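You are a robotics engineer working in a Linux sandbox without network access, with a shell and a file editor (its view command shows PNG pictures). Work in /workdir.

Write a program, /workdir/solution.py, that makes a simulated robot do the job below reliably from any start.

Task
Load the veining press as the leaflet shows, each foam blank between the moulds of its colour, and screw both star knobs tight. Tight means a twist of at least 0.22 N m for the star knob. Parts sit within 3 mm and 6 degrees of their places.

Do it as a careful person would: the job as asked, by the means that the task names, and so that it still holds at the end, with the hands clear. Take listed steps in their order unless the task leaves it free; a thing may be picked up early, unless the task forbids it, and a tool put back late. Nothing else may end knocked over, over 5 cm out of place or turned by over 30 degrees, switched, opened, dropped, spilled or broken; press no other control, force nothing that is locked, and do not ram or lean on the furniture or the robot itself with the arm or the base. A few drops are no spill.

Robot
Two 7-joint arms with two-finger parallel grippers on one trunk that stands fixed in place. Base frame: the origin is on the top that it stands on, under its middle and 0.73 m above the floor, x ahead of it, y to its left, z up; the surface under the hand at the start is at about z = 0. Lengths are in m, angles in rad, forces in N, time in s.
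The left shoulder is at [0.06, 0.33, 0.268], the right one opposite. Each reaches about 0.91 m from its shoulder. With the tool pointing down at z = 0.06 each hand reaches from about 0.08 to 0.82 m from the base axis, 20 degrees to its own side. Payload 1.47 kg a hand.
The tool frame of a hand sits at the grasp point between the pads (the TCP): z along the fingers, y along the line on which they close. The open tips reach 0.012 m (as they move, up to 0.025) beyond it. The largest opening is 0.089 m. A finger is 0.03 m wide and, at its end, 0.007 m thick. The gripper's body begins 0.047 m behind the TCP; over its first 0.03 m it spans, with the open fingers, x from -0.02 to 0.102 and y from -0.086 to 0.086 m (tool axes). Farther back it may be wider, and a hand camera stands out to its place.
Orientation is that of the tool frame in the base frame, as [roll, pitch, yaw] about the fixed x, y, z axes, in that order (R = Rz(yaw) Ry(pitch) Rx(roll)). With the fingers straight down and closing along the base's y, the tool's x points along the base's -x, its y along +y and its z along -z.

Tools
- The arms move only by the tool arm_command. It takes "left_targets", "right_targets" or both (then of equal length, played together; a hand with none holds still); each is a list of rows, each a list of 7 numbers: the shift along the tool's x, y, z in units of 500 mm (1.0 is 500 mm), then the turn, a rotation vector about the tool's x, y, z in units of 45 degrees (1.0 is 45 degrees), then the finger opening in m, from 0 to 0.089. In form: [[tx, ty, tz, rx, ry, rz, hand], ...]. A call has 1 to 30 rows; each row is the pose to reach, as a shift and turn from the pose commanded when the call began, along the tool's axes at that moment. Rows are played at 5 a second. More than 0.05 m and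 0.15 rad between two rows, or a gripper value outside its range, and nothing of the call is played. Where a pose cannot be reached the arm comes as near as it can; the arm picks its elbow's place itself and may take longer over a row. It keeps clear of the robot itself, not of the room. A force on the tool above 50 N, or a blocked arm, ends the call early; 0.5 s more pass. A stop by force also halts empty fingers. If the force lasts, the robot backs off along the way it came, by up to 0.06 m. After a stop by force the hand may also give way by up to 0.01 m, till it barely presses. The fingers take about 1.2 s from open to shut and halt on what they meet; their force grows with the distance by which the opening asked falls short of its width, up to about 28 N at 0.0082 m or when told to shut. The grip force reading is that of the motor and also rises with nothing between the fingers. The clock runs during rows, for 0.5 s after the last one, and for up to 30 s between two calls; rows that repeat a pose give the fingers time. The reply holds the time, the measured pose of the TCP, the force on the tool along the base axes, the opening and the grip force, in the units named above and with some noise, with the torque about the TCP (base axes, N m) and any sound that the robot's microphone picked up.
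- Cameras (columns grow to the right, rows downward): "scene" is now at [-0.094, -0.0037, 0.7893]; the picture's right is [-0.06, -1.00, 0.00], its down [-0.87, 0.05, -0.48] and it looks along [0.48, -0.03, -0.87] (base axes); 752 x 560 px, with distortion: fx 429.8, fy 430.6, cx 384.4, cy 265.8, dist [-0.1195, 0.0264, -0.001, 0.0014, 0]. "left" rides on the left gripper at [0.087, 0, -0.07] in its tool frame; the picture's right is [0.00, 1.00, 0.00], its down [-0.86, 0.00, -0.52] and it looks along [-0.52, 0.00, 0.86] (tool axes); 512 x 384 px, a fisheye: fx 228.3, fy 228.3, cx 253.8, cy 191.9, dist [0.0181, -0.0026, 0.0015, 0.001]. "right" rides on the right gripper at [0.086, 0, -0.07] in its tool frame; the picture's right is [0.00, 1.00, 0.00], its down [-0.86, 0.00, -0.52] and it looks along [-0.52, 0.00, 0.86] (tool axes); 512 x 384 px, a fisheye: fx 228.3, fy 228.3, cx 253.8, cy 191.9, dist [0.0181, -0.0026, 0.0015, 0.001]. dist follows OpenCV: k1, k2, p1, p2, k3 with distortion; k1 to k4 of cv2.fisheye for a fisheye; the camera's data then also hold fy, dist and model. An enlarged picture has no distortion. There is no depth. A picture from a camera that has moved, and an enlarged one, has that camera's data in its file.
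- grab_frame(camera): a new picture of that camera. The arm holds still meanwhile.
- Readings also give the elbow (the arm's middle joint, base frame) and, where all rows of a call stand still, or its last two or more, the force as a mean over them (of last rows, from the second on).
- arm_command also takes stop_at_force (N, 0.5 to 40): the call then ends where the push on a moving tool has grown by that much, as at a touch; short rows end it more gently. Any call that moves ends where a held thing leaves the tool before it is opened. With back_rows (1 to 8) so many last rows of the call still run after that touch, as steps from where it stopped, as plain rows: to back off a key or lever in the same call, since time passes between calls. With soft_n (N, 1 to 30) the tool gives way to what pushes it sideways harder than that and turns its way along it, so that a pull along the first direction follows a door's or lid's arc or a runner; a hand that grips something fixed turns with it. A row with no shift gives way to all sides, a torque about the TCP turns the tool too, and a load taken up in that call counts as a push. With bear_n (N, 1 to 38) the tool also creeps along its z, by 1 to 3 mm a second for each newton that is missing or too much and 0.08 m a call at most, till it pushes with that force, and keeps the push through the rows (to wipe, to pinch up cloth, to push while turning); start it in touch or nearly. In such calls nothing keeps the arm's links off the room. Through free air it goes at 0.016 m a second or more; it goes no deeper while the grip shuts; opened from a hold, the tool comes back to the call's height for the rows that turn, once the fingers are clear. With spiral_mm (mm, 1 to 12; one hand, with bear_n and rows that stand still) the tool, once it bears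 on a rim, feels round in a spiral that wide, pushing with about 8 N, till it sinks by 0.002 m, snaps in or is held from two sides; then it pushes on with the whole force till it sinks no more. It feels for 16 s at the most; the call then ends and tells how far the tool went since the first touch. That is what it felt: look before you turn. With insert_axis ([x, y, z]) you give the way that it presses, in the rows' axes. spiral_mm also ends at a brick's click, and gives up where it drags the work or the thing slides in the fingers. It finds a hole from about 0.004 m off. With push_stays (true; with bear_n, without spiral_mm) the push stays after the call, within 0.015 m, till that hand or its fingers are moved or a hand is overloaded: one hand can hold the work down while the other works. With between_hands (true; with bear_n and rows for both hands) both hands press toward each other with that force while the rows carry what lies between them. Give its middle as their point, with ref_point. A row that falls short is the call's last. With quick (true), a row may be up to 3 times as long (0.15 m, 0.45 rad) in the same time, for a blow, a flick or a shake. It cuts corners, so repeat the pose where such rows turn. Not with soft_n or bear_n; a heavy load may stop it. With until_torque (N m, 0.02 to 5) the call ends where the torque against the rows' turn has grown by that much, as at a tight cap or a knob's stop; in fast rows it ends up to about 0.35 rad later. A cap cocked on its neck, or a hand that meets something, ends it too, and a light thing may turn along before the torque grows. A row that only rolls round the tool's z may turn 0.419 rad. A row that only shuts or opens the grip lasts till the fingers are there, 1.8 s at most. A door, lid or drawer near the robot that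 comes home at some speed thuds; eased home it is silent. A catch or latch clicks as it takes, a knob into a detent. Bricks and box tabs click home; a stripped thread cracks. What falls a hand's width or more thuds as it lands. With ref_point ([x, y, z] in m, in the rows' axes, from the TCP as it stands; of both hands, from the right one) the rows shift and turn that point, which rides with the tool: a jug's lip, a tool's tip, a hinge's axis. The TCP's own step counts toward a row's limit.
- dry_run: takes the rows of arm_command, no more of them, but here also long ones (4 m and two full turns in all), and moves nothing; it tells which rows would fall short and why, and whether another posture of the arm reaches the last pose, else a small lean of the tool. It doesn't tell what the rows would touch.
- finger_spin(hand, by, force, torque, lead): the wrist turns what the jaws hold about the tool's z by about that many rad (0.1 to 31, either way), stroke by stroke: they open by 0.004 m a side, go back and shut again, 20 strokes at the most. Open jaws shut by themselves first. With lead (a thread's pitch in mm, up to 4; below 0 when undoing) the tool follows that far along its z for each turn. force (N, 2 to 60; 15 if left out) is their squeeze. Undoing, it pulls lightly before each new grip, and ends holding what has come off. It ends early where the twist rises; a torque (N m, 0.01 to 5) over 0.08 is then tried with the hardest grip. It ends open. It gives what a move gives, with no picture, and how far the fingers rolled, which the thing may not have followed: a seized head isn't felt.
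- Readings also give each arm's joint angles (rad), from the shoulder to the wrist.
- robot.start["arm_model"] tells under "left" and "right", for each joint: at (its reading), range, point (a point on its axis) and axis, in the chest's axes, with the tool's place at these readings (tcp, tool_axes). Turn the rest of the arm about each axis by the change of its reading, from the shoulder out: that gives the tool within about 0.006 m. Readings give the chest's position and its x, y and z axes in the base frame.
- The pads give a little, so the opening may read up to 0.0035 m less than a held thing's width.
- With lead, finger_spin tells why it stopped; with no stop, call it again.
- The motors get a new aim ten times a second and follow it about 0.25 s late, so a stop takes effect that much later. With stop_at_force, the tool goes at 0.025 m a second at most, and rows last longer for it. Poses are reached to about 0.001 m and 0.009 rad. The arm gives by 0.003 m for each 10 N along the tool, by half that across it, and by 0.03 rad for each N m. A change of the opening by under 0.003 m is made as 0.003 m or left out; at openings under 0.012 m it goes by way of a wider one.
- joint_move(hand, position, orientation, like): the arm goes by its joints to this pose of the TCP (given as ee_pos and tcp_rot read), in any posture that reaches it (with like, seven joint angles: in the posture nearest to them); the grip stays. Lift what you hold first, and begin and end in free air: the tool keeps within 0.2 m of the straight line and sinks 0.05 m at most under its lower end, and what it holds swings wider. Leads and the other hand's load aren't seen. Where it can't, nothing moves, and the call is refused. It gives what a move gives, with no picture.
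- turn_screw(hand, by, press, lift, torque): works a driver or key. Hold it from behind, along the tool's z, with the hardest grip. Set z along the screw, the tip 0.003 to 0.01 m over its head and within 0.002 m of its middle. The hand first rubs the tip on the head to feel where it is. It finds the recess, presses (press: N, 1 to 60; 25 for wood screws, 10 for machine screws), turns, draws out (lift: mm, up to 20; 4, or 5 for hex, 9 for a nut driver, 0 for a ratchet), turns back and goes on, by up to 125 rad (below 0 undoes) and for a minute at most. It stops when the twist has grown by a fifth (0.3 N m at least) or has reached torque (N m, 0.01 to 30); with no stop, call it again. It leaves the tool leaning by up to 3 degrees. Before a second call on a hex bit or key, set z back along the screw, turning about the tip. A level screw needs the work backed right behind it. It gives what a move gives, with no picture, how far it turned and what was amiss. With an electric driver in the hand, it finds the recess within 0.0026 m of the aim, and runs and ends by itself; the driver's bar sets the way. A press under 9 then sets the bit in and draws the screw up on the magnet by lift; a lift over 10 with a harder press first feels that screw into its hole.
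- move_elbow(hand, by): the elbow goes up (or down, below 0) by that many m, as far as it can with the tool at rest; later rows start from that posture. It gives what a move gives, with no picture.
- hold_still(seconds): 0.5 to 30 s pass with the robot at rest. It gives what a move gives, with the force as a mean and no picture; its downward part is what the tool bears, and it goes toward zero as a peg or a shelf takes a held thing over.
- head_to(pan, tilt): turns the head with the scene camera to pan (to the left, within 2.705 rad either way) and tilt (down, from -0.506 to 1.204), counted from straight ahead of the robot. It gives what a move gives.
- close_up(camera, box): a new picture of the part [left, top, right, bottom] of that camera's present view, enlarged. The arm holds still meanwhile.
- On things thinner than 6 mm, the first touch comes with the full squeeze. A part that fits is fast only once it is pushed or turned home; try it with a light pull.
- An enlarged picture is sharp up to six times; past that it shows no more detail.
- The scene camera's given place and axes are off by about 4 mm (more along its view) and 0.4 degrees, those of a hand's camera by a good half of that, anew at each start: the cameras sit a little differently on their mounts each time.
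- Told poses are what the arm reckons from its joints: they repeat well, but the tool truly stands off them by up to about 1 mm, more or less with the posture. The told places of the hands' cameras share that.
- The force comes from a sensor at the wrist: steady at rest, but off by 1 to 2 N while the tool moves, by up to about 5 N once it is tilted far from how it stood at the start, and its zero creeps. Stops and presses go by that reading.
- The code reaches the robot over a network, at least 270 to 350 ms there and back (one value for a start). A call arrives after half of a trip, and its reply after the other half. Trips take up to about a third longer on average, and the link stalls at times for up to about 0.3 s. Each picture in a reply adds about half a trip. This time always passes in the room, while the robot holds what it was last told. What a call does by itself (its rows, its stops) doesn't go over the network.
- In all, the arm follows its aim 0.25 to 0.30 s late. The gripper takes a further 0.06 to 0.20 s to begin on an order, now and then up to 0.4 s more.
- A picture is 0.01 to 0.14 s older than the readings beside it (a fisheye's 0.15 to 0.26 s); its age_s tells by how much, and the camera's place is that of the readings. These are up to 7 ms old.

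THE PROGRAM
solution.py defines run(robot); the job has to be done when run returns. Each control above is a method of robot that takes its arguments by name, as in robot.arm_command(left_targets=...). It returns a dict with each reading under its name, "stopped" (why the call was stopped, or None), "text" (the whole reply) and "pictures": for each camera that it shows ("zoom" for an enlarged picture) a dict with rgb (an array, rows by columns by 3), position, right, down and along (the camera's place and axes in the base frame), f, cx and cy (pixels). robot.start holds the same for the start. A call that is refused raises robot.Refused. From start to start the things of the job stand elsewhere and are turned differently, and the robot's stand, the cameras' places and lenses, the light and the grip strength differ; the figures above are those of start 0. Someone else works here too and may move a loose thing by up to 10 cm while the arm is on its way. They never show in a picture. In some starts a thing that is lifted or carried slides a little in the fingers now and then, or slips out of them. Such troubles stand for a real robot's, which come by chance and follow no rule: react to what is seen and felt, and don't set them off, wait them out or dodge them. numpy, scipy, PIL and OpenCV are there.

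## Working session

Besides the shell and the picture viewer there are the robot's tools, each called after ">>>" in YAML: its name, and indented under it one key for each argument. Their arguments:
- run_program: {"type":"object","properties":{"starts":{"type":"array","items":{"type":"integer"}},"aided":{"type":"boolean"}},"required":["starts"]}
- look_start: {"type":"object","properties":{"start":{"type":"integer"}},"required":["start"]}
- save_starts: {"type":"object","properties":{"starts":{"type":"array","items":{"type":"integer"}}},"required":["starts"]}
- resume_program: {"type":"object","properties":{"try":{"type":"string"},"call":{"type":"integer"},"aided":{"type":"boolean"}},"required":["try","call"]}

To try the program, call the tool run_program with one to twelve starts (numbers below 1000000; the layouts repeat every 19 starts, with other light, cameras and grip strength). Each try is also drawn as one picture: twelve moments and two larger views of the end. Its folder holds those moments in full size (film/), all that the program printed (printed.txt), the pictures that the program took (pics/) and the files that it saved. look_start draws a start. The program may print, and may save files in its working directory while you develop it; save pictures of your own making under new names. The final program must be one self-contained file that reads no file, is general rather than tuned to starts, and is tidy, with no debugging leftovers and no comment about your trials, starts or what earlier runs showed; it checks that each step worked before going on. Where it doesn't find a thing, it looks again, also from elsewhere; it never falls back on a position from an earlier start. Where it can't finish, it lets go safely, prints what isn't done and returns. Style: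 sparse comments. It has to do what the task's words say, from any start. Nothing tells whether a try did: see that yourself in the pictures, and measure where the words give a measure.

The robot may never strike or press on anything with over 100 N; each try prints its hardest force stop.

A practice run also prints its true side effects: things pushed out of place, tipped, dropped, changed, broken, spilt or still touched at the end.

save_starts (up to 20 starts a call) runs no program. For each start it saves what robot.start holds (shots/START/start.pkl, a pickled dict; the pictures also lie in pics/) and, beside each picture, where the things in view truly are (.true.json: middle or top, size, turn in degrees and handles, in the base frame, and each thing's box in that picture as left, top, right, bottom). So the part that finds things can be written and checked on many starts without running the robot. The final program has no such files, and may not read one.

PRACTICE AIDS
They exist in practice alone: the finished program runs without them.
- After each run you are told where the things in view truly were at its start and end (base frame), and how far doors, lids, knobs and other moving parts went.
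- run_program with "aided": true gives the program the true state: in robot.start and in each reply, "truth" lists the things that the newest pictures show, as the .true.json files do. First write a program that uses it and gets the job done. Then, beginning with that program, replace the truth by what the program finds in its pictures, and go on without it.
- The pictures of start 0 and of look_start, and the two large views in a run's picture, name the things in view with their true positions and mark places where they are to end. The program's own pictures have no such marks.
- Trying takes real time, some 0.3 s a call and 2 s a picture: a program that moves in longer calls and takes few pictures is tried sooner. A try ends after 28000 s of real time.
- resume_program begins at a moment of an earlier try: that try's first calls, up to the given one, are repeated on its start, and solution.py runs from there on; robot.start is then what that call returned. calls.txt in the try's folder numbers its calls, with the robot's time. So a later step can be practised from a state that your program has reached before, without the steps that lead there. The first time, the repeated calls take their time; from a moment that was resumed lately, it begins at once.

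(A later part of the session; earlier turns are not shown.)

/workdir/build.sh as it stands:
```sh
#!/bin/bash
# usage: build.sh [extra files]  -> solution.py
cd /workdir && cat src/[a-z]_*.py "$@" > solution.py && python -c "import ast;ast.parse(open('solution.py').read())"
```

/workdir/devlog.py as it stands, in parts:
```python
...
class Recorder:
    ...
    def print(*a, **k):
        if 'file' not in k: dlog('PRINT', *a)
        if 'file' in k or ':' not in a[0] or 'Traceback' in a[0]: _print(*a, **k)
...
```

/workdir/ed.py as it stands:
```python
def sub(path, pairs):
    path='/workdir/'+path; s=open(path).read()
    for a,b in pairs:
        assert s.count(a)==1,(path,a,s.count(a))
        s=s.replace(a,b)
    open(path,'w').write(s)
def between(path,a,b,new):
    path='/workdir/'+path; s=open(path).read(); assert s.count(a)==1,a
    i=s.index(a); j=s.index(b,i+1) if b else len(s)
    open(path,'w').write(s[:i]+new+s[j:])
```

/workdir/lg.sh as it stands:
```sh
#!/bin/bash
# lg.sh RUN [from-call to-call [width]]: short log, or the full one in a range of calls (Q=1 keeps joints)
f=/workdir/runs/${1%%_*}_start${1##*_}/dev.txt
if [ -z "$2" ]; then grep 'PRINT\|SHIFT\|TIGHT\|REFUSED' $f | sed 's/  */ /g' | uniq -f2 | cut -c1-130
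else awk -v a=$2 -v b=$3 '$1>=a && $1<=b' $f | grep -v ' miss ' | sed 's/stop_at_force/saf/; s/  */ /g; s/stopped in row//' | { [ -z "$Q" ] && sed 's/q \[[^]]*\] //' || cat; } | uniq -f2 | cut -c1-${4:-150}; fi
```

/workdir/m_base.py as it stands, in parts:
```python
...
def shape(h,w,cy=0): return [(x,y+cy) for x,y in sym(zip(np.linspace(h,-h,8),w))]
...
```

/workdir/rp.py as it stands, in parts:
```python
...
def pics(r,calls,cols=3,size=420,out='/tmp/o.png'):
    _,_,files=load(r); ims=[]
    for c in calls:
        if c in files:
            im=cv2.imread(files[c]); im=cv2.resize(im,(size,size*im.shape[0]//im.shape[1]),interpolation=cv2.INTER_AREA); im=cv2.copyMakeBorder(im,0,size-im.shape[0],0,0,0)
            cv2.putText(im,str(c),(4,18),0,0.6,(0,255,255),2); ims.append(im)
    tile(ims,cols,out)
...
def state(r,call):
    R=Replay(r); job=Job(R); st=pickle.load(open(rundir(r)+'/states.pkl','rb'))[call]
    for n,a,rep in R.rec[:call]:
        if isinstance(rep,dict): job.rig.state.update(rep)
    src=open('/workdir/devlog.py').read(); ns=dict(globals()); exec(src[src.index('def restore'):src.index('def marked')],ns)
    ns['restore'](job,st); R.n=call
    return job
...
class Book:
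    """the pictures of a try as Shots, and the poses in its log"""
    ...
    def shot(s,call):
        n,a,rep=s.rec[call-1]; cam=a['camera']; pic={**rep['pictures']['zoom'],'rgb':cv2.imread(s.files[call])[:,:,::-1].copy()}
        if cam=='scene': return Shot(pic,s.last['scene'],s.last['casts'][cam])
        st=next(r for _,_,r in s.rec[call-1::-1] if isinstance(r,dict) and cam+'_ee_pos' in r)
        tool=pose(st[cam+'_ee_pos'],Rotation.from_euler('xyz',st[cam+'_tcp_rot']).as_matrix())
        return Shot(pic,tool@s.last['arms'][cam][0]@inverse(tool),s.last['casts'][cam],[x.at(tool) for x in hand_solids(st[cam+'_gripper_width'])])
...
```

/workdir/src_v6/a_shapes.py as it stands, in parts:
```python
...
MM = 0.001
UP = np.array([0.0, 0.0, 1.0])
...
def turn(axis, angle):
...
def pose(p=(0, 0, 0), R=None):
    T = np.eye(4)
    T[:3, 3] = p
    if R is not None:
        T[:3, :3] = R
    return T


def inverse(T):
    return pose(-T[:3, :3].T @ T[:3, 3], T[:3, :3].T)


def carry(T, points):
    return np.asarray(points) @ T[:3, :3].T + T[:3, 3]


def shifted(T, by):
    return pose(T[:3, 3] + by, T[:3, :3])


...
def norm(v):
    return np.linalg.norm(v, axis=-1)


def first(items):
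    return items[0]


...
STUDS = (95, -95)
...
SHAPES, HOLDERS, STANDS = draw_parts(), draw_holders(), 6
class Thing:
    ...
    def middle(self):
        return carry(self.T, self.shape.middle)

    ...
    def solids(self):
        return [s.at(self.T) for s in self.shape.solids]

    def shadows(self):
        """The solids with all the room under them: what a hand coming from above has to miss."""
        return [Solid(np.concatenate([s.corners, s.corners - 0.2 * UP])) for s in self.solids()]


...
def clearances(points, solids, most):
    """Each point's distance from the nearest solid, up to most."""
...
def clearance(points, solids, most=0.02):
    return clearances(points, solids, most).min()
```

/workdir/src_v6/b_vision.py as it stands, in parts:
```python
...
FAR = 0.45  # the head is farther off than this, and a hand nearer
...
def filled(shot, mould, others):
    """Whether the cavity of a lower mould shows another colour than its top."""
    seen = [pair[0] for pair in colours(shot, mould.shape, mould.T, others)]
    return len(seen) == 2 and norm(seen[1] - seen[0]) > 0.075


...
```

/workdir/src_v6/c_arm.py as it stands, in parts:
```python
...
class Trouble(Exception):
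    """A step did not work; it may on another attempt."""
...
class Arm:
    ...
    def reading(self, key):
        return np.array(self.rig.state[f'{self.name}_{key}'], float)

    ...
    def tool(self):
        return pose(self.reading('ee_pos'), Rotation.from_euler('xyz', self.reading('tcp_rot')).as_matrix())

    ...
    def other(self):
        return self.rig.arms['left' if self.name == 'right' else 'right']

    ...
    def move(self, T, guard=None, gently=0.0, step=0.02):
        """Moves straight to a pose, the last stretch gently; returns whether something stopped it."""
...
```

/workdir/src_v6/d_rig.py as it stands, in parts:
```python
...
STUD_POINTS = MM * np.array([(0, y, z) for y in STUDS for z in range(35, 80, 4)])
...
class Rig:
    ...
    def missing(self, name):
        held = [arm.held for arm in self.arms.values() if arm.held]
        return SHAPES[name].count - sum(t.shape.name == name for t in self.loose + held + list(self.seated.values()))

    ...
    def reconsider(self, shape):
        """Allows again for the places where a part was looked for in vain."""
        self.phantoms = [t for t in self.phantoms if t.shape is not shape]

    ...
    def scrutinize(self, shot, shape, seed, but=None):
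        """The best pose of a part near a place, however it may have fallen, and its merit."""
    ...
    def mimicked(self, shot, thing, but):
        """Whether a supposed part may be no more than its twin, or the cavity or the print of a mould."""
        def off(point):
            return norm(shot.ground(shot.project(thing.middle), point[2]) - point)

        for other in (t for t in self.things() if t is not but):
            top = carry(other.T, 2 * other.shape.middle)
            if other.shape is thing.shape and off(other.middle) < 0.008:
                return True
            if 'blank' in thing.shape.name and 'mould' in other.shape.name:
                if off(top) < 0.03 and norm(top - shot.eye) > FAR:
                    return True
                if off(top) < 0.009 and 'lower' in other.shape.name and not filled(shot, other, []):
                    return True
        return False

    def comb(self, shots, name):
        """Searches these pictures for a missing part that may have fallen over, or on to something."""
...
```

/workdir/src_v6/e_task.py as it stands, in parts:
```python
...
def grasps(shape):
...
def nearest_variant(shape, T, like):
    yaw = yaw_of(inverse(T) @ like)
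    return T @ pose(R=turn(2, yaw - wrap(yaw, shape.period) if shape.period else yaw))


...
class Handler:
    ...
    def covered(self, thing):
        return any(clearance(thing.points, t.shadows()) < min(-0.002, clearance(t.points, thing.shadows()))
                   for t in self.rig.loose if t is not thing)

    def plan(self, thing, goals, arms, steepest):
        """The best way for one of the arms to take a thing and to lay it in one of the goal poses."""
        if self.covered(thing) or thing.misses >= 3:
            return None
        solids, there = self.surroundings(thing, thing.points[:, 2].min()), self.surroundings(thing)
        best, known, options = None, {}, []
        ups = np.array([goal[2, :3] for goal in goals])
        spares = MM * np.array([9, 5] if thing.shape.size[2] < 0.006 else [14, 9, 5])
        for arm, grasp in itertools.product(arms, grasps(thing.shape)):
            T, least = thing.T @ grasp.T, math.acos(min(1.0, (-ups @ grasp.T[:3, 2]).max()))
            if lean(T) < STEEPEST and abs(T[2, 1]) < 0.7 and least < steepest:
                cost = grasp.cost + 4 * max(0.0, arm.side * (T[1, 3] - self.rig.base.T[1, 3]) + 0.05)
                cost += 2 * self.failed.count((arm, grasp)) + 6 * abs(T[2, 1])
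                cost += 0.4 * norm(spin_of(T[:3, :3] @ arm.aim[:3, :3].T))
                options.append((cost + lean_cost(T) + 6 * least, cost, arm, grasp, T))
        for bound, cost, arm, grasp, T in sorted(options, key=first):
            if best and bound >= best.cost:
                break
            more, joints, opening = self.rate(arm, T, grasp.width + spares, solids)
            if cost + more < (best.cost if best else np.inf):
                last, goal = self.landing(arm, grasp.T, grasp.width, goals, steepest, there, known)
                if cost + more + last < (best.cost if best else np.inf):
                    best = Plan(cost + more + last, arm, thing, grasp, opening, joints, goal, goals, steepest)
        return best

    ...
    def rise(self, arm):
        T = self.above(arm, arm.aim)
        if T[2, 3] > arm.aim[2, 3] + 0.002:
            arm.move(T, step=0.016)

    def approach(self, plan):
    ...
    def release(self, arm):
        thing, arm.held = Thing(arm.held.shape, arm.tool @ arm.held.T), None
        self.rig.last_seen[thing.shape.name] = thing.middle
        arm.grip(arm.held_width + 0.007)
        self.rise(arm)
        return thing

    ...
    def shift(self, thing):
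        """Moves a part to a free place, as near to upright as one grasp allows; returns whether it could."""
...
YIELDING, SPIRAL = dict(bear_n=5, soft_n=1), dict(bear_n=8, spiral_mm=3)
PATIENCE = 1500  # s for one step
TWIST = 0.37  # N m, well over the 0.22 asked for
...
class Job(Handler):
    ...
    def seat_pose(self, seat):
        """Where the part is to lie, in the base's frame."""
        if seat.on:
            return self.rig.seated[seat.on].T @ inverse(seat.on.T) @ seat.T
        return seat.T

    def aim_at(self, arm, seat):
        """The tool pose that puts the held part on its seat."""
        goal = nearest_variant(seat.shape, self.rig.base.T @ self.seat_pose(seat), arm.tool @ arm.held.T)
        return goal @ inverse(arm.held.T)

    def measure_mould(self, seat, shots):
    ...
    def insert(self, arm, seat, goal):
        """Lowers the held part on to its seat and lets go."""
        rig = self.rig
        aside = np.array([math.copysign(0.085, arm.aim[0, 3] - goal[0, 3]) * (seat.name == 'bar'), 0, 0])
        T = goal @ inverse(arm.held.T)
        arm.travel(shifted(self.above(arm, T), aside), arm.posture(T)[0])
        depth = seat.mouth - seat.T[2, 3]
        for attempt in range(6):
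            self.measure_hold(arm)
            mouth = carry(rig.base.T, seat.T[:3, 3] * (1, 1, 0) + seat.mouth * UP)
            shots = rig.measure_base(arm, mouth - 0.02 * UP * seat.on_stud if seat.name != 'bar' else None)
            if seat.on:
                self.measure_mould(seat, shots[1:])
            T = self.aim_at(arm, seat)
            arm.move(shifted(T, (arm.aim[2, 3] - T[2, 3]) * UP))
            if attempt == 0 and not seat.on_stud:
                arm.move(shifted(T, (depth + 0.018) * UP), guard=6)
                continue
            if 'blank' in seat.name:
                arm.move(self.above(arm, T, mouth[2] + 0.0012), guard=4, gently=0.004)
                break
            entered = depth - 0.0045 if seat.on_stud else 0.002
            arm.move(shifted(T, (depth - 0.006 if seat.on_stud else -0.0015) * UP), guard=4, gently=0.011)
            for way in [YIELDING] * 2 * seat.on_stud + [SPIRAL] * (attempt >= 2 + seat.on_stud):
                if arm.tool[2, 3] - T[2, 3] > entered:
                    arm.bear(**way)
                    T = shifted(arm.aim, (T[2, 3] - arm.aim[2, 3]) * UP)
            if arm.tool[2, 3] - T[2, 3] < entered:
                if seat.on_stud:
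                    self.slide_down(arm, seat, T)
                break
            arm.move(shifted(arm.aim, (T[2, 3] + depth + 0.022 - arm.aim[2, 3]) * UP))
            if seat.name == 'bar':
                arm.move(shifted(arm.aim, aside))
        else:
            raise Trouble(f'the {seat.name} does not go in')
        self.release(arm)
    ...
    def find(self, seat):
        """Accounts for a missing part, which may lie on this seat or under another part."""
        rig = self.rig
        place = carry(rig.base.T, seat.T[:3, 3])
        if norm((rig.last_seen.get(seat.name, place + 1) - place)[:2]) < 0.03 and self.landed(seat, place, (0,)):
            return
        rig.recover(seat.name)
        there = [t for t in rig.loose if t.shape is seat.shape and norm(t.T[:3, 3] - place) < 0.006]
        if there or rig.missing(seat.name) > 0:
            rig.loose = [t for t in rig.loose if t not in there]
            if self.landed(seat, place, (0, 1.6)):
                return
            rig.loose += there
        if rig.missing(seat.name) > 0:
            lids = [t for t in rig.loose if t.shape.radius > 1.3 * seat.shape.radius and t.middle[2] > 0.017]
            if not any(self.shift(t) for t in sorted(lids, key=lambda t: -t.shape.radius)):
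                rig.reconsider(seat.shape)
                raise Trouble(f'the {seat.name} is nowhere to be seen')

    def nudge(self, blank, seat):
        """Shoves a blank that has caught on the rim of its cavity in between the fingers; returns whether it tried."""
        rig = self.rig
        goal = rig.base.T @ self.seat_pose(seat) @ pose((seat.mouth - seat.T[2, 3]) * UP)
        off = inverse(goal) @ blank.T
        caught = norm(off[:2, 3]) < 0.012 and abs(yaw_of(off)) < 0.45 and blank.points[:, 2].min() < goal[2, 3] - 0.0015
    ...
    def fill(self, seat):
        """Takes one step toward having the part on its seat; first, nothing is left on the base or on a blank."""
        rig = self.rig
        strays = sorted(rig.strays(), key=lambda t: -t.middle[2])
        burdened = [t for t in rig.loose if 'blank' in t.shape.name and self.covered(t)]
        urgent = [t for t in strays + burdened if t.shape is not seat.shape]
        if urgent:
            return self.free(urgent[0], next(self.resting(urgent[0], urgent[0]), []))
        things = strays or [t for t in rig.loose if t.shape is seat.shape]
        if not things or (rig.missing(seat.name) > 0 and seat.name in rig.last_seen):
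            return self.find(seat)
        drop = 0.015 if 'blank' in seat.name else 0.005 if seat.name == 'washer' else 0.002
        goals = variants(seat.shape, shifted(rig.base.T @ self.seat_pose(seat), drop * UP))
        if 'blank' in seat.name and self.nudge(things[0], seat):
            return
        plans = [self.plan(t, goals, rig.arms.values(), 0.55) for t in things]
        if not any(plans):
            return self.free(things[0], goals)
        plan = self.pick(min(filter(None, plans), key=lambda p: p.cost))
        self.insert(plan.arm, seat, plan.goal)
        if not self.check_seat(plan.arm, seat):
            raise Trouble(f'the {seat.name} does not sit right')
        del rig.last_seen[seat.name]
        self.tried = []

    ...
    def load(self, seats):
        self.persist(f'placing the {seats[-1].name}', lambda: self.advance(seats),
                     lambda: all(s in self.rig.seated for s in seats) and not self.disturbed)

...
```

```bash
cd /workdir && ./lg.sh 038_160 28 34 120 | grep 'blank\|bar' ; ./lg.sh 038_160 98 150 130 | grep -v 'veins\|SEAT\| base \|arm_c\|MARK'; for i in 122 141 179; do ./lg.sh 038_$i 28 37 120 | grep 'petal blank\|bar'; done
```

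```text
 31 63.3 thing bar [383.71 207.25 8.49] r[ 69.15 -139.48 104.12]
 31 63.3 thing leaf blank [238.74 288.04 8.82] r[-7.38 14.44 -3.05]
 31 63.3 thing petal blank [340.25 285.08 15.97] r[ 0. 0. -30.81]
 102 183.4 . joint r [ 370. -321.3 299.9] F [0.4, 0.5, 0.1] Mz 0.02 w 0.0363 0.0 
 103 185.6 . joint l [326.9 277.6 150. ] F [-0.3, -0.2, 0.0] Mz 0.0 w 0.0651 0.0 
 104 185.6 gather missing []
 105 185.6 scrutinize petal blank 0.0 False
 105 185.6 gather (['petal blank'],) missing ['petal blank']
 105 185.6 inspect petal blank False [340.25 285.08 15.97] r[ 0. 0. -30.81]
 105 185.6 PRINT placing the petal blank: the petal blank is not where it was
 106 189.2 . joint l [319.5 273.7 179.5] F [-0.4, -0.7, 0.1] Mz 0.0 w 0.0651 0.0 
 107 189.2 gather (['petal blank'],) missing ['petal blank']
 107 189.2 scrutinize petal blank 0.0 False
 107 189.2 scrutinize petal blank 0.0 False
 107 189.2 scrutinize petal blank 0.0 False
 107 189.2 scrutinize petal blank 0.0 False
 107 189.2 scrutinize petal blank 0.0 False
 108 202.3 . joint l [370. 518.8 300.1] F [-0.4, -0.2, -0.2] Mz 0.01 w 0.0651 0.1 
 111 202.3 gather (['petal blank'],) missing ['petal blank']
 111 202.3 scrutinize petal blank 0.0 False
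 111 202.3 scrutinize petal blank 0.0 False
 111 202.3 scrutinize petal blank 0.0 False
 111 202.3 scrutinize petal blank 0.0 False
 111 202.3 scrutinize petal blank 0.0 False
 111 202.3 scrutinize petal blank 0.0 False
 111 202.3 scrutinize petal blank 0.0 False
 111 202.3 scrutinize petal blank 0.0 False
 111 202.3 scrutinize petal blank 0.0 False
 111 202.3 scrutinize petal blank 0.0 False
 111 202.3 scrutinize petal blank 0.7 [346.98 281.92 26.14] r[ -833.62 576.48 -2496.01]
 111 202.3 scrutinize petal blank 0.0 False
 111 202.3 scrutinize petal blank 0.0 False
 112 227.3 . joint l [177. 438.2 219.4] F [0.3, -0.2, -0.4] Mz 0.01 w 0.0651 0.1 
 113 227.3 gather (['petal blank'],) missing ['petal blank']
 113 227.3 scrutinize petal blank 0.0 False
 113 227.3 scrutinize petal blank 0.0 False
 113 227.3 scrutinize petal blank 0.0 False
 113 227.3 scrutinize petal blank 0.72 [339.34 368.51 22.9 ] r[-395.27 -638.05 -10.09]
 113 227.3 scrutinize petal blank 0.0 False
 113 227.3 scrutinize petal blank 0.72 [339.1 368.65 23.5 ] r[-419.42 -634.64 -22.63]
 113 227.3 scrutinize petal blank 0.0 False
 114 240.6 . joint l [347.5 438.6 219.5] F [-0.5, -0.3, -0.1] Mz 0.01 w 0.0651 0.1 
 115 240.6 gather (['petal blank'],) missing ['petal blank']
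 115 240.6 scrutinize petal blank 0.0 False
 115 240.6 scrutinize petal blank 0.0 False
 115 240.6 scrutinize petal blank 0.0 False
 115 240.6 scrutinize petal blank 0.0 False
 115 240.6 scrutinize petal blank 0.0 False
 115 240.6 scrutinize petal blank 0.0 False
 115 240.6 scrutinize petal blank 0.8 [338.32 368.38 26.23] r[-598.44 840.78 22.96]
 116 251.9 . joint l [261.4 138.3 170.1] F [-0.3, -0.5, 0.0] Mz 0.01 w 0.0651 0.0 
 119 255.0 . joint l [262.1 60.7 170. ] F [-0.2, -0.3, 0.2] Mz 0.01 w 0.0651 0.0 
 122 257.5 . joint l [263.8 135.6 170.1] F [0.2, -0.3, 0.1] Mz 0.01 w 0.0651 0.0 
 124 257.5 SHIFT audit 3
 125 260.9 . joint l [324.3 368.9 150.5] F [0.0, -0.7, -0.2] Mz 0.0 w 0.0651 0.1 
 126 260.9 gather missing []
 127 260.9 inspect upper petal mould True [338.78 368.65 5.96] r[ 0. 0. -2.64]
 127 260.9 SHIFT petal blank False
 127 260.9 SHIFT drag petal blank False
 128 264.6 . joint l [338.6 368.6 131.6] F [-0.3, -0.4, -0.1] Mz 0.01 w 0.0651 0.0 
 130 266.2 gather missing []
 131 266.2 inspect upper petal mould True [338.79 368.49 5.99] r[ 0. 0. -2.09]
 135 279.1 picked upper petal mould left cost 0.11 lean 0.0 open 0.062 hold [-0.01 -0.11 32.61] r[-3141. -0.15 -0. ]
 136 281.7 . joint l [389.9 458.7 144.3] F [0.2, -0.5, -0.4] Mz 0.01 w 0.048 26.0 
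 137 281.7 hold [ 1.52 -0.35 -32.64] r[ -1.71 0.84 3139.54]
 141 292.5 SHIFT upper petal mould True
 142 294.1 . joint l [338.6 353.8 149.6] F [0.2, -0.4, -0.4] Mz 0.01 w 0.055 0.0 
 143 294.1 gather missing []
 144 294.1 scrutinize petal blank 0.0 False
 144 294.1 gather (['petal blank'],) missing ['petal blank']
 144 294.1 inspect petal blank False [338.32 368.38 26.23] r[-598.44 840.78 22.96]
 144 294.1 PRINT placing the petal blank: the petal blank is not where it was
 145 297.2 . joint l [339.2 345.3 180.6] F [0.2, -0.3, -0.1] Mz 0.0 w 0.0554 0.1 
 146 297.2 gather (['petal blank'],) missing ['petal blank']
 146 297.2 scrutinize petal blank 0.0 False
 146 297.2 scrutinize petal blank 0.0 False
 146 297.2 scrutinize petal blank 0.0 False
 146 297.2 scrutinize petal blank 0.0 False
 146 297.2 scrutinize petal blank 0.0 False
 146 297.2 scrutinize petal blank 0.64 [386.55 465.88 27.29] r[ 1815.56 -53.21 -2076.47]
 146 297.2 scrutinize petal blank 0.0 False
 147 308.2 . joint l [369.6 519. 300.1] F [0.3, -0.7, 0.1] Mz 0.01 w 0.0554 0.0 
 150 308.2 gather (['petal blank'],) missing ['petal blank']
 150 308.2 scrutinize petal blank 0.0 False
 150 308.2 scrutinize petal blank 0.0 False
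 150 308.2 scrutinize petal blank 0.0 False
 150 308.2 scrutinize petal blank 0.71 [350.86 282.81 22.06] r[ 301.73 -1446.66 -856.96]
 150 308.2 scrutinize petal blank 0.0 False
 150 308.2 scrutinize petal blank 0.0 False
 150 308.2 scrutinize petal blank 0.0 False
 150 308.2 scrutinize petal blank 0.0 False
 150 308.2 scrutinize petal blank 0.0 False
 150 308.2 scrutinize petal blank 0.69 [346.97 281.92 26.15] r[ -834.15 576.32 -2495.19]
 150 308.2 scrutinize petal blank 0.0 False
 31 64.0 gather missing ['petal blank']
 33 68.1 gather missing ['petal blank']
 35 75.2 thing bar [381.11 208.49 18.38] r[ 85.08 -158.35 121. ]
 35 75.2 thing petal blank [339.43 286.57 16. ] r[ 0. 0. -51.6]
 37 78.3 inspect bar True [382.7 208.78 16.89] r[ 64.86 -145.23 101.63]
 37 78.3 SHIFT petal blank False
 31 62.9 gather missing ['petal blank']
 33 67.8 gather missing ['petal blank']
 35 75.6 thing bar [384.74 207.76 19.17] r[ 92.64 -156.48 120.84]
 35 75.6 thing petal blank [341.03 285.39 15.98] r[ 0. 0. -72.66]
 37 78.7 inspect bar True [384.93 207.71 17.26] r[ 62.43 -157.77 99.57]
 37 78.7 SHIFT petal blank False
 32 65.6 thing bar [379.86 207.8 17.76] r[ 82.95 -134.58 112.32]
 32 65.6 thing petal blank [338.86 286.21 16. ] r[ 0. 0. -42.73]
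 34 74.2 inspect bar True [382.78 208.78 17.24] r[ 65.47 -167.42 99.96]
 34 74.2 SHIFT petal blank False
 37 81.5 scrutinize bar 0.88 [382.7 208.8 17.79] r[ 191.45 93.98 -3032.62]
 37 81.5 inspect bar True [382.69 208.79 17.78] r[ 61.83 -123.49 101.6 ]
```

```bash
cd /workdir && ./build.sh && cat > t.py <<'E'
from rp import *
pics('038_160',[104,105,107,113,115,146],3,400)
E
python t.py; sed -n 300,420p src/b_vision.py
```

```text
    step = 0.18 if shape.radius > 0.1 else math.pi / 9
    steps = 2 if shape.radius > 0.1 else 4 if shape.flip else 8
    for leans in np.split(step * np.arange(1, steps + 1), (2, 6)) if thorough else ():
        counts = [max(1, round(1.2 * shape.period * math.sin(lean) / step)) for lean in leans]
        if counts:
            yield [turn(1, lean) @ turn(2, shape.period * k / n) for lean, n in zip(leans, counts) for k in range(n)]


def rest_poses(shot, shape, seed, floor, thorough):
    """Lists of poses in which a part may lie there."""
    for ways in attitudes(shape, thorough):
        period = shape.period if abs(ways[0][2, 2]) > 0.999 else 2 * math.pi
        n = max(1, math.ceil(period * shape.radius / (4.5 * shape.grain)))
        middles = [shot.ground(shot.project(seed), floor + standing(shape, R)) for R in ways]
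        poses = [lying(shape, middle, turn(2, period * (k / n - 0.5)) @ R)
                 for middle, R in zip(middles, ways) for k in range(n)]
        ray = (seed - shot.eye) / norm(seed - shot.eye)
        yield [T for T in poses if 'blank' not in shape.name or abs(T[:3, 2] @ ray) > 0.4] or poses


def judge(shot, shape, T, others):
    """Refines a guess; returns its merit (0 where it is not this shape) and its pose."""
    near = norm(T[:3, 3] - shot.eye) < FAR
    tilt = 0.15 if near or shape.name == 'bar' or 0.1 < abs(T[2, 2]) < 0.99 else 0.03
    slack = [0.01, 0.01, 0.008 if near else 0.002, tilt, tilt, 0.2]
    T, found, share = refine([shot], shape, T, slack, max(3 * MM, 4 * shape.grain), others)
    if shape.name == 'bar':
        T, found, share = refine([shot], shape, T, slack, 4 * shape.grain, others)
    points = carry(T, shape.points)
    sunk = points[:, 2].min() < -0.005
    afloat = 'blank' in shape.name and points[:, 2].min() > 0.024 and clearance(points, others) > 0.005
    if share < 0.55 or found < 0.72 or sunk or afloat:
        return 0.0, T
    if colour_miss(shot, shape, T, others) > 0.23 or misprinted(shot, shape, T, others):
        return 0.0, T
    return found * (0.8 + 0.2 * share), T


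def track(shot, thing, span=0.014, others=()):
    """Finds a thing again near its last place; returns the merit and the pose."""
    shape, best = thing.shape, judge(shot, thing.shape, thing.T, others)
    if best[0] < 0.9:
        turns = np.arange(-3, 4) * 4 * shape.grain / shape.radius
        poses = [lying(shape, thing.middle, turn(2, a) @ thing.T[:3, :3]) for a in turns]
        for _, T in search(shot, shape, poses, span)[:2]:
            best = max(best, judge(shot, shape, T, others), key=first)
    return best


def examine(shot, shape, seed, floors, others=(), thorough=False):
    """The best pose of a shape near a place, and its merit; an upright one goes before others that fit as well."""
    results = [(0.0, None)]
    for floor in floors:
        for poses in rest_poses(shot, shape, seed, floor, thorough):
            for score, T in search(shot, shape, poses, search_span(shape)):
                if score > 0.4:
                    merit, T = judge(shot, shape, T, others)
                    odd = thorough and T[2, 2] < 0.9
                    results.append((merit * min(1, 0.65 + 0.55 * score) - 0.04 * odd, T))
            if max(r[0] for r in results) > 0.95:
                break
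    return max(results, key=first)


def mirrored(shot, shape, T):
    """The other pose in which a flat part shows the same outline."""
    middle = carry(T, shape.middle)
    ray = (middle - shot.eye) / norm(middle - shot.eye)
    return lying(shape, middle, (np.eye(3) - 2 * np.outer(ray, ray)) @ T[:3, :3] * (1, 1, -1))


def triangulate(shots, shape, poses, others):
    """The merit and the pose that suit two pictures at once, from the pose that each suggests."""
    def fit(T):
        T, found, share = refine(shots, shape, T, [0.005] * 3 + [0.25] * 3, 4 * MM, others)
        return found * (0.8 + 0.2 * share) * (share > 0.55), T

    starts = [(shot, T) for shot, T in zip(shots, poses) if T is not None]
    starts += [(shot, mirrored(shot, shape, T)) for shot, T in starts if 'blank' in shape.name]
    best = max((fit(shifted(T, 0.03 * k * (carry(T, shape.middle) - shot.eye)))
                for shot, T in starts for k in range(-3, 4)), key=first)
    for tilt in (0.4, 0.25, 0.12):
        middle, R = carry(best[1], shape.middle), best[1][:3, :3]
        best = max([best] + [fit(lying(shape, middle + z * UP, spin(axis) @ R))
                             for axis in lift(circle(tilt, n=6), 0) for z in (-0.002, 0.002)], key=first)
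    return best


def seeds(shot, shape, zone, taken, floor, dim=0.0):
    """The places in the zone that have the shape's colour, patches of its size first; things taken are dimmed."""
    low, high = zone
    cell, level = 3 * shape.grain, floor + min(shape.size[2] / 2, 0.016 if shape.radius < 0.1 else 0.006)
    xs, ys = np.arange(low[0], high[0], cell), np.arange(low[1], high[1], cell)
    points = np.stack(np.broadcast_arrays(xs[:, None], ys[None], level), -1)
    like = likeness(shot, shape, points)
    untried, free, done = np.ones_like(like), np.ones_like(like), 0
    blur, least = max(shape.size[:2]) / 4 / cell, (0.15 if dim else 0.25) * min(shape.size[:2]) / max(shape.size[:2])
    around = cv2.GaussianBlur(like, (0, 0), min(4 * blur, 20))
    while True:
        for solid in taken[done:]:
            corners = shot.ground(shot.project(solid.corners), level)[:, :2]
            corners = ((corners - low) / cell)[:, ::-1].clip(-1e4, 1e4).round().astype(np.int32)
            cv2.fillConvexPoly(free, cv2.convexHull(corners), dim)
        done = len(taken)
        heat = cv2.GaussianBlur(like * free, (0, 0), blur, borderType=cv2.BORDER_CONSTANT) * untried
        if heat.max() < least:
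            return
        i, j = np.unravel_index((heat * (heat >= least) * (1.05 - around) ** 2).argmax(), heat.shape)
        cv2.circle(untried, (int(j), int(i)), round(search_span(shape) / cell), 0, -1)
        yield points[i, j]


def detect(shot, shape, zone, taken):
    """All that look like this shape in the zone, beside the solids taken, as (merit, thing)."""
    found, taken, floor = [], list(taken), 0.009
    for seed in itertools.islice(seeds(shot, shape, zone, taken, floor), 30):
        merit, T = examine(shot, shape, seed, [floor])
        if merit > 0.72:
            found.append((merit, Thing(shape, T)))
            if merit > 0.85:
                taken += found[-1][1].solids()
```

View /tmp/o.png

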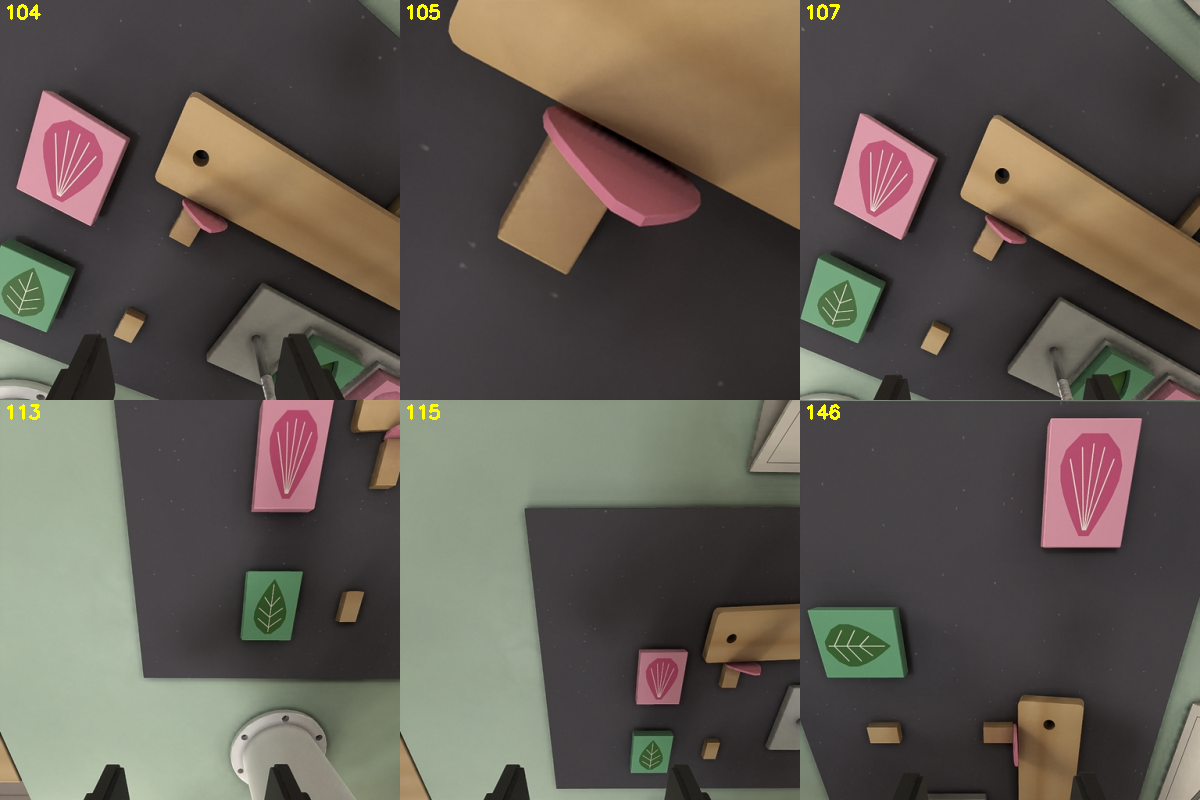

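```bash
cd /workdir && grep -n 'def clearances' -A14 src/a_shapes.py && cat > t.py <<'E'
from ed import *
sub('src/e_task.py',[
("""    def plan(self, thing, goals, arms, steepest):
""","""    def burdened(self, blank):
        \"\"\"Whether a part lies on a blank, or may do so as seen from afar.\"\"\"
        unseen = [s for t in self.rig.loose if t is not blank and not t.views for s in t.shadows()]
        return self.covered(blank) or clearance(blank.points * (1, 1, 0) + 0.003 * UP, unseen) < 0

    def pins(self, thing):
        \"\"\"The points of the studs that lie within a part, lowest first.\"\"\"
        studs = carry(self.rig.base.T, STUD_POINTS)
        return sorted(studs[clearances(studs, thing.solids(), 0.01) < 0.002], key=lambda p: p[2])

    def cocked(self, thing):
        \"\"\"Whether the bar hangs aslant on a stud; then it locks unless it is lifted right at that stud.\"\"\"
        return thing.shape.name == 'bar' and abs(thing.T[2, 1]) > 0.08 and bool(self.pins(thing))

    def plan(self, thing, goals, arms, steepest):
"""),
("""        for arm, grasp in itertools.product(arms, grasps(thing.shape)):
            T, least""","""        holds = grasps(thing.shape)
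        if self.cocked(thing):
            pin = carry(inverse(thing.T), self.pins(thing)[0])
            holds = [grasp for grasp in holds if abs(grasp.T[1, 3] - pin[1]) < 0.012]
        for arm, grasp in itertools.product(arms, holds):
            T, least"""),
("""        if T[2, 3] > arm.aim[2, 3] + 0.002:
            arm.move(T, step=0.016)
""","""        pinned = arm.held and self.pins(Thing(arm.held.shape, arm.tool @ arm.held.T))
        if T[2, 3] > arm.aim[2, 3] + 0.002 and arm.move(T, guard=10 if pinned else None, step=0.016) and pinned:
            raise Trouble(f'the {self.release(arm).shape.name} is stuck on a stud')
"""),
("""        burdened = [t for t in rig.loose if 'blank' in t.shape.name and self.covered(t)]
        urgent = [t for t in strays + burdened if t.shape is not seat.shape]
""","""        burdened = [t for t in rig.loose if 'blank' in t.shape.name and self.burdened(t)]
        urgent = [t for t in strays + burdened if t.shape is not seat.shape or self.cocked(t)]
"""),
("""        depth = seat.mouth - seat.T[2, 3]
        for attempt""","""        depth, caught = seat.mouth - seat.T[2, 3], 0
        for attempt"""),
("""            T = self.aim_at(arm, seat)
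            arm.move(shifted(T, (arm.aim[2, 3] - T[2, 3]) * UP))
""","""            T = self.aim_at(arm, seat, caught, SWAYS[attempt])
            arm.move(shifted(T, (arm.aim[2, 3] - T[2, 3]) * UP))
            idle = arm.reading('moment')
"""),
("""            if arm.tool[2, 3] - T[2, 3] < entered:
                if seat.on_stud:""","""            caught = self.caught_end(arm, idle) if seat.name == 'bar' else 0
            if arm.tool[2, 3] - T[2, 3] < entered and not caught:
                if seat.on_stud:"""),
("""    def aim_at(self, arm, seat):
        \"\"\"The tool pose that puts the held part on its seat.\"\"\"
        goal = nearest_variant(seat.shape, self.rig.base.T @ self.seat_pose(seat), arm.tool @ arm.held.T)
        return goal @ inverse(arm.held.T)
""","""    def aim_at(self, arm, seat, end, sway):
        \"\"\"The tool pose that puts the held part on its seat, with that end swayed to the side.\"\"\"
        swayed = pose((abs(end) * sway / 2, 0, 0), turn(2, -end * sway / (np.ptp(STUDS) * MM)))
        goal = nearest_variant(seat.shape, self.rig.base.T @ swayed @ self.seat_pose(seat), arm.tool @ arm.held.T)
        return goal @ inverse(arm.held.T)

    def caught_end(self, arm, idle):
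        \"\"\"The end of the held bar that rests on top of its stud: 1 for the left, -1 for the right, else 0.\"\"\"
        across = self.rig.base.T[:3, 0]
        twist = (arm.reading('moment') - idle) @ across
        slope = np.cross(UP, (arm.tool @ arm.held.T)[:3, 2]) @ across
        return np.sign(twist) if abs(twist) > 0.17 else np.sign(slope) * (abs(slope) > 0.05)
"""),
("""PATIENCE = 1500""","""SWAYS = MM * np.array([0, 0, 1.5, -1.5, 2.5, -2.5])
PATIENCE = 1500"""),
("""        if rig.missing(seat.name) > 0:
            lids = [t for t in rig.loose if t.shape.radius > 1.3 * seat.shape.radius and t.middle[2] > 0.017]
            if not any(self.shift(t) for t in sorted(lids, key=lambda t: -t.shape.radius)):
""","""        if rig.missing(seat.name) > 0:
            places = np.array([t.middle for t in rig.vanished if t.shape is seat.shape]).reshape(-1, 3) * (1, 1, 0)
            lids = [t for t in rig.loose if t.shape.radius > 1.3 * seat.shape.radius and t.middle[2] > 0.017
                    or clearance(places, t.shadows()) < seat.shape.radius]
            if not any(self.shift(t) for t in sorted(lids, key=lambda t: -t.shape.radius)):
"""),
])
sub('src/d_rig.py',[
("""                if off(top) < 0.009 and 'lower' in other.shape.name and not filled(shot, other, []):
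                    return True
""","""                if off(top) < 0.009 and 'lower' in other.shape.name and not filled(shot, other, []):
                    return True
                if off(top) < 0.012 and 'upper' in other.shape.name and clearance(thing.points, other.solids()) < -0.006:
                    return True
"""),
])
E
grep -n 'def clearance(' -A10 src/a_shapes.py; grep -n 'def shadows' -B12 -A8 src/a_shapes.py; grep -n 'last_seen' src/*.py | cut -c1-150; grep -n 'def shadow' -A6 src/a_shapes.py | head -20
```

```text
324:def clearances(points, solids, most):
325-    """Each point's distance from the nearest solid, up to most."""
326-    low, high, gaps = points.min(0) - most, points.max(0) + most, np.full(len(points), most)
327-    for solid in solids:
328-        if (solid.high > low).all() and (solid.low < high).all():
329-            gaps = np.minimum(gaps, (solid.planes[:, :3] @ points.T + solid.planes[:, 3:]).max(0))
330-    return gaps
331-
332-
333-def clearance(points, solids, most=0.02):
334-    return clearances(points, solids, most).min()
333:def clearance(points, solids, most=0.02):
334-    return clearances(points, solids, most).min()
295-
296-    @property
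297-    def middle(self):
298-        return carry(self.T, self.shape.middle)
299-
300-    @property
301-    def points(self):
302-        return carry(self.T, self.shape.points)
303-
304-    def solids(self):
305-        return [s.at(self.T) for s in self.shape.solids]
306-
307:    def shadows(self):
308-        """The solids with all the room under them: what a hand coming from above has to miss."""
309-        return [Solid(np.concatenate([s.corners, s.corners - 0.2 * UP])) for s in self.solids()]
310-
311-
312-def assembly(parts):
313-    """The shape of the base together with the parts that lie on it, by the long edges that show from above."""
314-    whole, layers = Shape('base', grain=1.5), [Thing(SHAPES['base'], np.eye(4)), *parts]
315-    for k, part in enumerate(layers):
src/c_arm.py:280:            self.rig.last_seen[name] = self.tool[:3, 3] * (1, 1, 0)
src/d_rig.py:37:        self.loose, self.doubtful, self.phantoms, self.seated, self.last_seen = [], [], [], {}, {}
src/d_rig.py:140:        self.last_seen[thing.shape.name] = thing.middle
src/d_rig.py:145:            self.last_seen[s.name] = self.placed(s).middle
src/d_rig.py:347:        if name in self.last_seen:
src/d_rig.py:348:            point = self.last_seen.pop(name) * (1, 1, 0)
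src/e_task.py:269:        self.rig.last_seen[thing.shape.name] = thing.middle
src/e_task.py:598:        if norm((rig.last_seen.get(seat.name, place + 1) - place)[:2]) < 0.03 and self.landed(seat, place, (0,)):
src/e_task.py:656:        if not things or (rig.missing(seat.name) > 0 and seat.name in rig.last_seen):
src/e_task.py:669:        del rig.last_seen[seat.name]
307:    def shadows(self):
308-        """The solids with all the room under them: what a hand coming from above has to miss."""
309-        return [Solid(np.concatenate([s.corners, s.corners - 0.2 * UP])) for s in self.solids()]
310-
311-
312-def assembly(parts):
313-    """The shape of the base together with the parts that lie on it, by the long edges that show from above."""
```

```bash
cd /workdir && python - <<'E'
s=open('t.py').read()
a=s.index('""","""        if rig.missing(seat.name) > 0:\n            places'); b=s.index('"""),\n])\nsub(\'src/d_rig.py\'')
s=s[:a]+'''                rig.reconsider(seat.shape)
""","""        if rig.missing(seat.name) > 0:
            places = [t.points for t in rig.phantoms if t.shape is seat.shape]
            lids = [t for t in rig.loose if t.shape.radius > 1.3 * seat.shape.radius and t.middle[2] > 0.017
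                    or any(clearance(points, t.shadows()) < 0.01 for points in places)]
            rig.reconsider(seat.shape)
            if not any(self.shift(t) for t in sorted(lids, key=lambda t: -t.shape.radius)):
'''+s[b:]
s=s.replace("""                if off(top) < 0.012 and 'upper' in other.shape.name and clearance(thing.points, other.solids()) < -0.006:
                    return True
""","""                if off(top) < 0.012 and 'upper' in other.shape.name and clearance(thing.points, other.solids()) < -0.006:
                    return True
""")
open('t.py','w').write(s)
E
python t.py && cat > t.py <<'E'
from ed import *
between('src/d_rig.py',"            if 'blank' in thing.shape.name and 'mould' in other.shape.name:","        return False","""            if 'blank' in thing.shape.name and 'mould' in other.shape.name and off(top) < 0.03:
                if 'lower' in other.shape.name:
                    alike = off(top) < 0.009 and not filled(shot, other, [])
                else:
                    alike = off(top) < 0.012 and clearance(thing.points, other.solids()) < -0.006
                if alike or norm(top - shot.eye) > FAR:
                    return True
""")
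sub('src/e_task.py',[("which may lie on this seat or under another part","which may lie on this seat, or under or hard by another part")])
E
python t.py; ./build.sh && python lint.py; grep -n 'def find(self' -A24 src/e_task.py | tail -12; cat mkresume.py | head -30; cat x4.py
cat > t.py <<'E'
from rp import *
B=Book('038_160'); job=state('038_160',105); rig=job.rig
for c in (113,115):
    sh=B.shot(c); print(c, rig.scrutinize(sh,SHAPES['petal blank'],np.array([.339,.3685,.02]))[0])
job=state('038_160',31); print([(t.shape.name,job.covered(t),job.burdened(t)) for t in job.rig.loose if 'blank' in t.shape.name])
import glob,os
for d in sorted(glob.glob('runs/03[678]_start*')):
    st=pickle.load(open(d+'/states.pkl','rb')); r=d[5:8]+'_'+d.split('start')[1]; job=state(r,min(st))
    b=[t.shape.name for t in job.rig.loose if 'blank' in t.shape.name and job.burdened(t)]
    if b: print(r,int(r[4:])%19,b)
E
python t.py
```

```text
unused def run
637-        if rig.missing(seat.name) > 0:
638-            places = [t.points for t in rig.phantoms if t.shape is seat.shape]
639-            lids = [t for t in rig.loose if t.shape.radius > 1.3 * seat.shape.radius and t.middle[2] > 0.017
640-                    or any(clearance(points, t.shadows()) < 0.01 for points in places)]
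641-            rig.reconsider(seat.shape)
642-            if not any(self.shift(t) for t in sorted(lids, key=lambda t: -t.shape.radius)):
643-                raise Trouble(f'the {seat.name} is nowhere to be seen')
644-
645-    def nudge(self, blank, seat):
646-        """Shoves a blank that has caught on the rim of its cavity in between the fingers; returns whether it tried."""
647-        rig = self.rig
648-        goal = rig.base.T @ self.seat_pose(seat) @ pose((seat.mouth - seat.T[2, 3]) * UP)
"""mkresume.py TRY:STATECALL[:CALL] ... ; the state is picked by the robot's time at the resumed call"""
import sys,pickle,base64,glob
out={}
for arg in sys.argv[1:]:
    r,*cs=arg.split(':'); d='runs/'+r.replace('_','_start'); call=int(cs[-1])
    start,rec=pickle.load(open(d+'/rec.pkl','rb')); st=pickle.load(open(d+'/states.pkl','rb'))[int(cs[0])]
    start=dict(start); start['pictures']={c:{**p,'rgb':getattr(p['rgb'],'shape',p['rgb'])} for c,p in start['pictures'].items()}
    done=[x[2] for x in rec[:call] if isinstance(x[2],dict)]; key=next(x['left_ee_pos']+x['right_ee_pos'] for x in done[::-1] if 'left_ee_pos' in x)
    out[tuple(key)]=base64.b64encode(pickle.dumps((start,st,call),2)).decode(); print(r,'resume at call',len(done))
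open('resume.py','w').write('RESUME = '+repr(out)+'\n')
def work(self):
    self.load(self.seats[:len(self.rig.seated) + 1])
Job.work = work
113 0.7199021698585004
115 0.0
[('leaf blank', False, np.False_), ('petal blank', False, np.True_)]
037_103 8 ['petal blank']
038_122 8 ['petal blank']
038_141 8 ['petal blank']
038_160 8 ['petal blank']
038_179 8 ['petal blank']
```

```bash
cd /workdir && grep -a 'MARK' runs/038_start160/dev.txt | sed -n 1,6p; python mkresume.py 038_116:279 038_116:250 038_160:31 038_160:101 && ./build.sh devlog.py resume.py x4.py; sed -n 277,281p runs/038_start116/calls.txt | cut -c1-100
```

```text
  31   63.3 MARK advance 
  54  100.2 MARK advance 
  77  136.5 MARK advance 
 101  178.9 MARK advance 
 105  185.6 MARK regroup 
 105  185.6 MARK advance 
038_116 resume at call 279
038_116 resume at call 250
038_160 resume at call 31
038_160 resume at call 101
277 515.9 s close_up
278 517.9 s joint_move
279 518.2 s close_up
280 529.9 s joint_move
281 533.3 s joint_move
```

>>> resume_program:
  try: "038_start116"
  call: 279

```text
start 116: the program ran to its end; ended at 665 s after 62 calls; force stops 0; side effects: none; picture: runs/039_start116/film.png
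truly, at the start (base frame, m): lower leaf mould middle [0.246, 0.319, 0.015], turned -104.0 degrees; leaf blank middle [0.239, 0.14, 0.017], turned -90.0 degrees; upper leaf mould middle [0.239, 0.22, 0.016], turned -90.0 degrees; stop sleeve middle [0.211, -0.467, 0.016], turned 100.0 degrees; thick washer middle [0.239, -0.305, 0.017], turned -90.0 degrees; lower petal mould middle [0.349, 0.314, 0.015], turned -132.0 degrees; petal blank middle [0.339, 0.14, 0.017], turned -90.0 degrees; upper petal mould middle [0.339, 0.22, 0.016], turned -90.0 degrees; stop sleeve middle [0.185, -0.341, 0.022], turned -150.0 degrees; thick washer middle [0.339, -0.305, 0.017], turned -90.0 degrees; press bar middle [0.413, -0.229, 0.017], turned -104.0 degrees; star knob middle [0.239, -0.39, 0.016], turned -90.0 degrees; star knob middle [0.332, -0.397, 0.016], turned 169.0 degrees; press leaflet middle [0.592, -0.089, 0.133], turned -90.0 degrees; press project board middle [0.324, -0.05, 0.009], turned -90.0 degrees; press base middle [0.284, -0.05, 0.046], turned -90.0 degrees
truly, at the end (base frame, m): lower leaf mould middle [0.284, -0.014, 0.027], turned -90.0 degrees; leaf blank middle [0.284, -0.013, 0.03], turned -93.0 degrees; upper leaf mould middle [0.284, -0.013, 0.041], turned -89.0 degrees; stop sleeve middle [0.283, 0.044, 0.034], turned -144.0 degrees; thick washer middle [0.239, -0.305, 0.017], turned -90.0 degrees; lower petal mould middle [0.284, -0.089, 0.027], turned -90.0 degrees; petal blank middle [0.284, -0.09, 0.03], turned -90.0 degrees; upper petal mould middle [0.284, -0.09, 0.041], turned -89.0 degrees; stop sleeve middle [0.284, -0.146, 0.034], turned 141.0 degrees; thick washer middle [0.339, -0.305, 0.017], turned -90.0 degrees; press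 bar middle [0.283, -0.051, 0.056], turned -90.0 degrees; star knob middle [0.239, -0.39, 0.016], turned -90.0 degrees; star knob middle [0.332, -0.397, 0.016], turned 170.0 degrees
calls 341 time 664.4 cpu 30
```

>>> resume_program:
  try: "038_start116"
  call: 250

```text
start 116: the program ran to its end; ended at 484 s after 19 calls; force stops 0; side effects: none; picture: runs/040_start116/film.png
truly, at the start (base frame, m): lower leaf mould middle [0.246, 0.319, 0.015], turned -104.0 degrees; leaf blank middle [0.239, 0.14, 0.017], turned -90.0 degrees; upper leaf mould middle [0.239, 0.22, 0.016], turned -90.0 degrees; stop sleeve middle [0.211, -0.467, 0.016], turned 100.0 degrees; thick washer middle [0.239, -0.305, 0.017], turned -90.0 degrees; lower petal mould middle [0.349, 0.314, 0.015], turned -132.0 degrees; petal blank middle [0.339, 0.14, 0.017], turned -90.0 degrees; upper petal mould middle [0.339, 0.22, 0.016], turned -90.0 degrees; stop sleeve middle [0.185, -0.341, 0.022], turned -150.0 degrees; thick washer middle [0.339, -0.305, 0.017], turned -90.0 degrees; press bar middle [0.413, -0.229, 0.017], turned -104.0 degrees; star knob middle [0.239, -0.39, 0.016], turned -90.0 degrees; star knob middle [0.332, -0.397, 0.016], turned 169.0 degrees; press leaflet middle [0.592, -0.089, 0.133], turned -90.0 degrees; press project board middle [0.324, -0.05, 0.009], turned -90.0 degrees; press base middle [0.284, -0.05, 0.046], turned -90.0 degrees
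truly, at the end (base frame, m): lower leaf mould middle [0.285, -0.012, 0.027], turned -90.0 degrees; leaf blank middle [0.285, -0.012, 0.03], turned -94.0 degrees; upper leaf mould middle [0.285, -0.011, 0.041], turned -90.0 degrees; stop sleeve middle [0.284, 0.045, 0.034], turned -144.0 degrees; thick washer middle [0.239, -0.305, 0.017], turned -90.0 degrees; lower petal mould middle [0.284, -0.088, 0.027], turned -90.0 degrees; petal blank middle [0.284, -0.089, 0.03], turned -90.0 degrees; upper petal mould middle [0.284, -0.089, 0.041], turned -90.0 degrees; stop sleeve middle [0.284, -0.145, 0.034], turned 141.0 degrees; thick washer middle [0.339, -0.305, 0.017], turned -90.0 degrees; press bar middle [0.284, -0.05, 0.056], turned 90.0 degrees; star knob middle [0.239, -0.39, 0.016], turned -90.0 degrees; star knob middle [0.332, -0.397, 0.016], turned 169.0 degrees
calls 269 time 484.0 cpu 2
```

>>> resume_program:
  try: "038_start160"
  call: 31

```text
start 160: the program ran to its end; ended at 147 s after 36 calls; force stops 0; side effects: none; picture: runs/041_start160/film.png
truly, at the start (base frame, m): lower leaf mould middle [0.239, 0.455, 0.015], turned -90.0 degrees; leaf blank middle [0.239, 0.29, 0.017], turned -90.0 degrees; upper leaf mould middle [0.239, 0.37, 0.016], turned -90.0 degrees; stop sleeve middle [0.202, 0.067, 0.022], turned 49.0 degrees; thick washer middle [0.239, -0.155, 0.017], turned -90.0 degrees; lower petal mould middle [0.339, 0.455, 0.015], turned -90.0 degrees; petal blank middle [0.341, 0.287, 0.017], turned -93.0 degrees; upper petal mould middle [0.339, 0.37, 0.016], turned -90.0 degrees; stop sleeve middle [0.459, -0.182, 0.022], turned -84.0 degrees; thick washer middle [0.339, -0.155, 0.017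], turned -90.0 degrees; press bar middle [0.383, 0.209, 0.023], turned -84.0 degrees; star knob middle [0.239, -0.257, 0.016], turned -139.0 degrees; star knob middle [0.339, -0.24, 0.016], turned -90.0 degrees; press leaflet middle [0.6, 0.104, 0.133], turned -91.0 degrees; press project board middle [0.324, 0.1, 0.009], turned -90.0 degrees; press base middle [0.284, 0.1, 0.046], turned -90.0 degrees
truly, at the end (base frame, m): lower leaf mould middle [0.283, 0.137, 0.027], turned -90.0 degrees; leaf blank middle [0.239, 0.29, 0.017], turned -90.0 degrees; upper leaf mould middle [0.239, 0.37, 0.016], turned -90.0 degrees; stop sleeve middle [0.202, 0.067, 0.022], turned 49.0 degrees; thick washer middle [0.239, -0.155, 0.017], turned -90.0 degrees; lower petal mould middle [0.339, 0.455, 0.015], turned -90.0 degrees; petal blank middle [0.356, 0.282, 0.028], turned -88.0 degrees; upper petal mould middle [0.339, 0.37, 0.016], turned -90.0 degrees; stop sleeve middle [0.459, -0.182, 0.022], turned -84.0 degrees; thick washer middle [0.339, -0.155, 0.017], turned -90.0 degrees; press bar middle [0.386, 0.209, 0.018], turned -88.0 degrees; star knob middle [0.239, -0.257, 0.016], turned -139.0 degrees; star knob middle [0.339, -0.24, 0.016], turned -90.0 degrees
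calls 67 time 146.7 cpu 10
```

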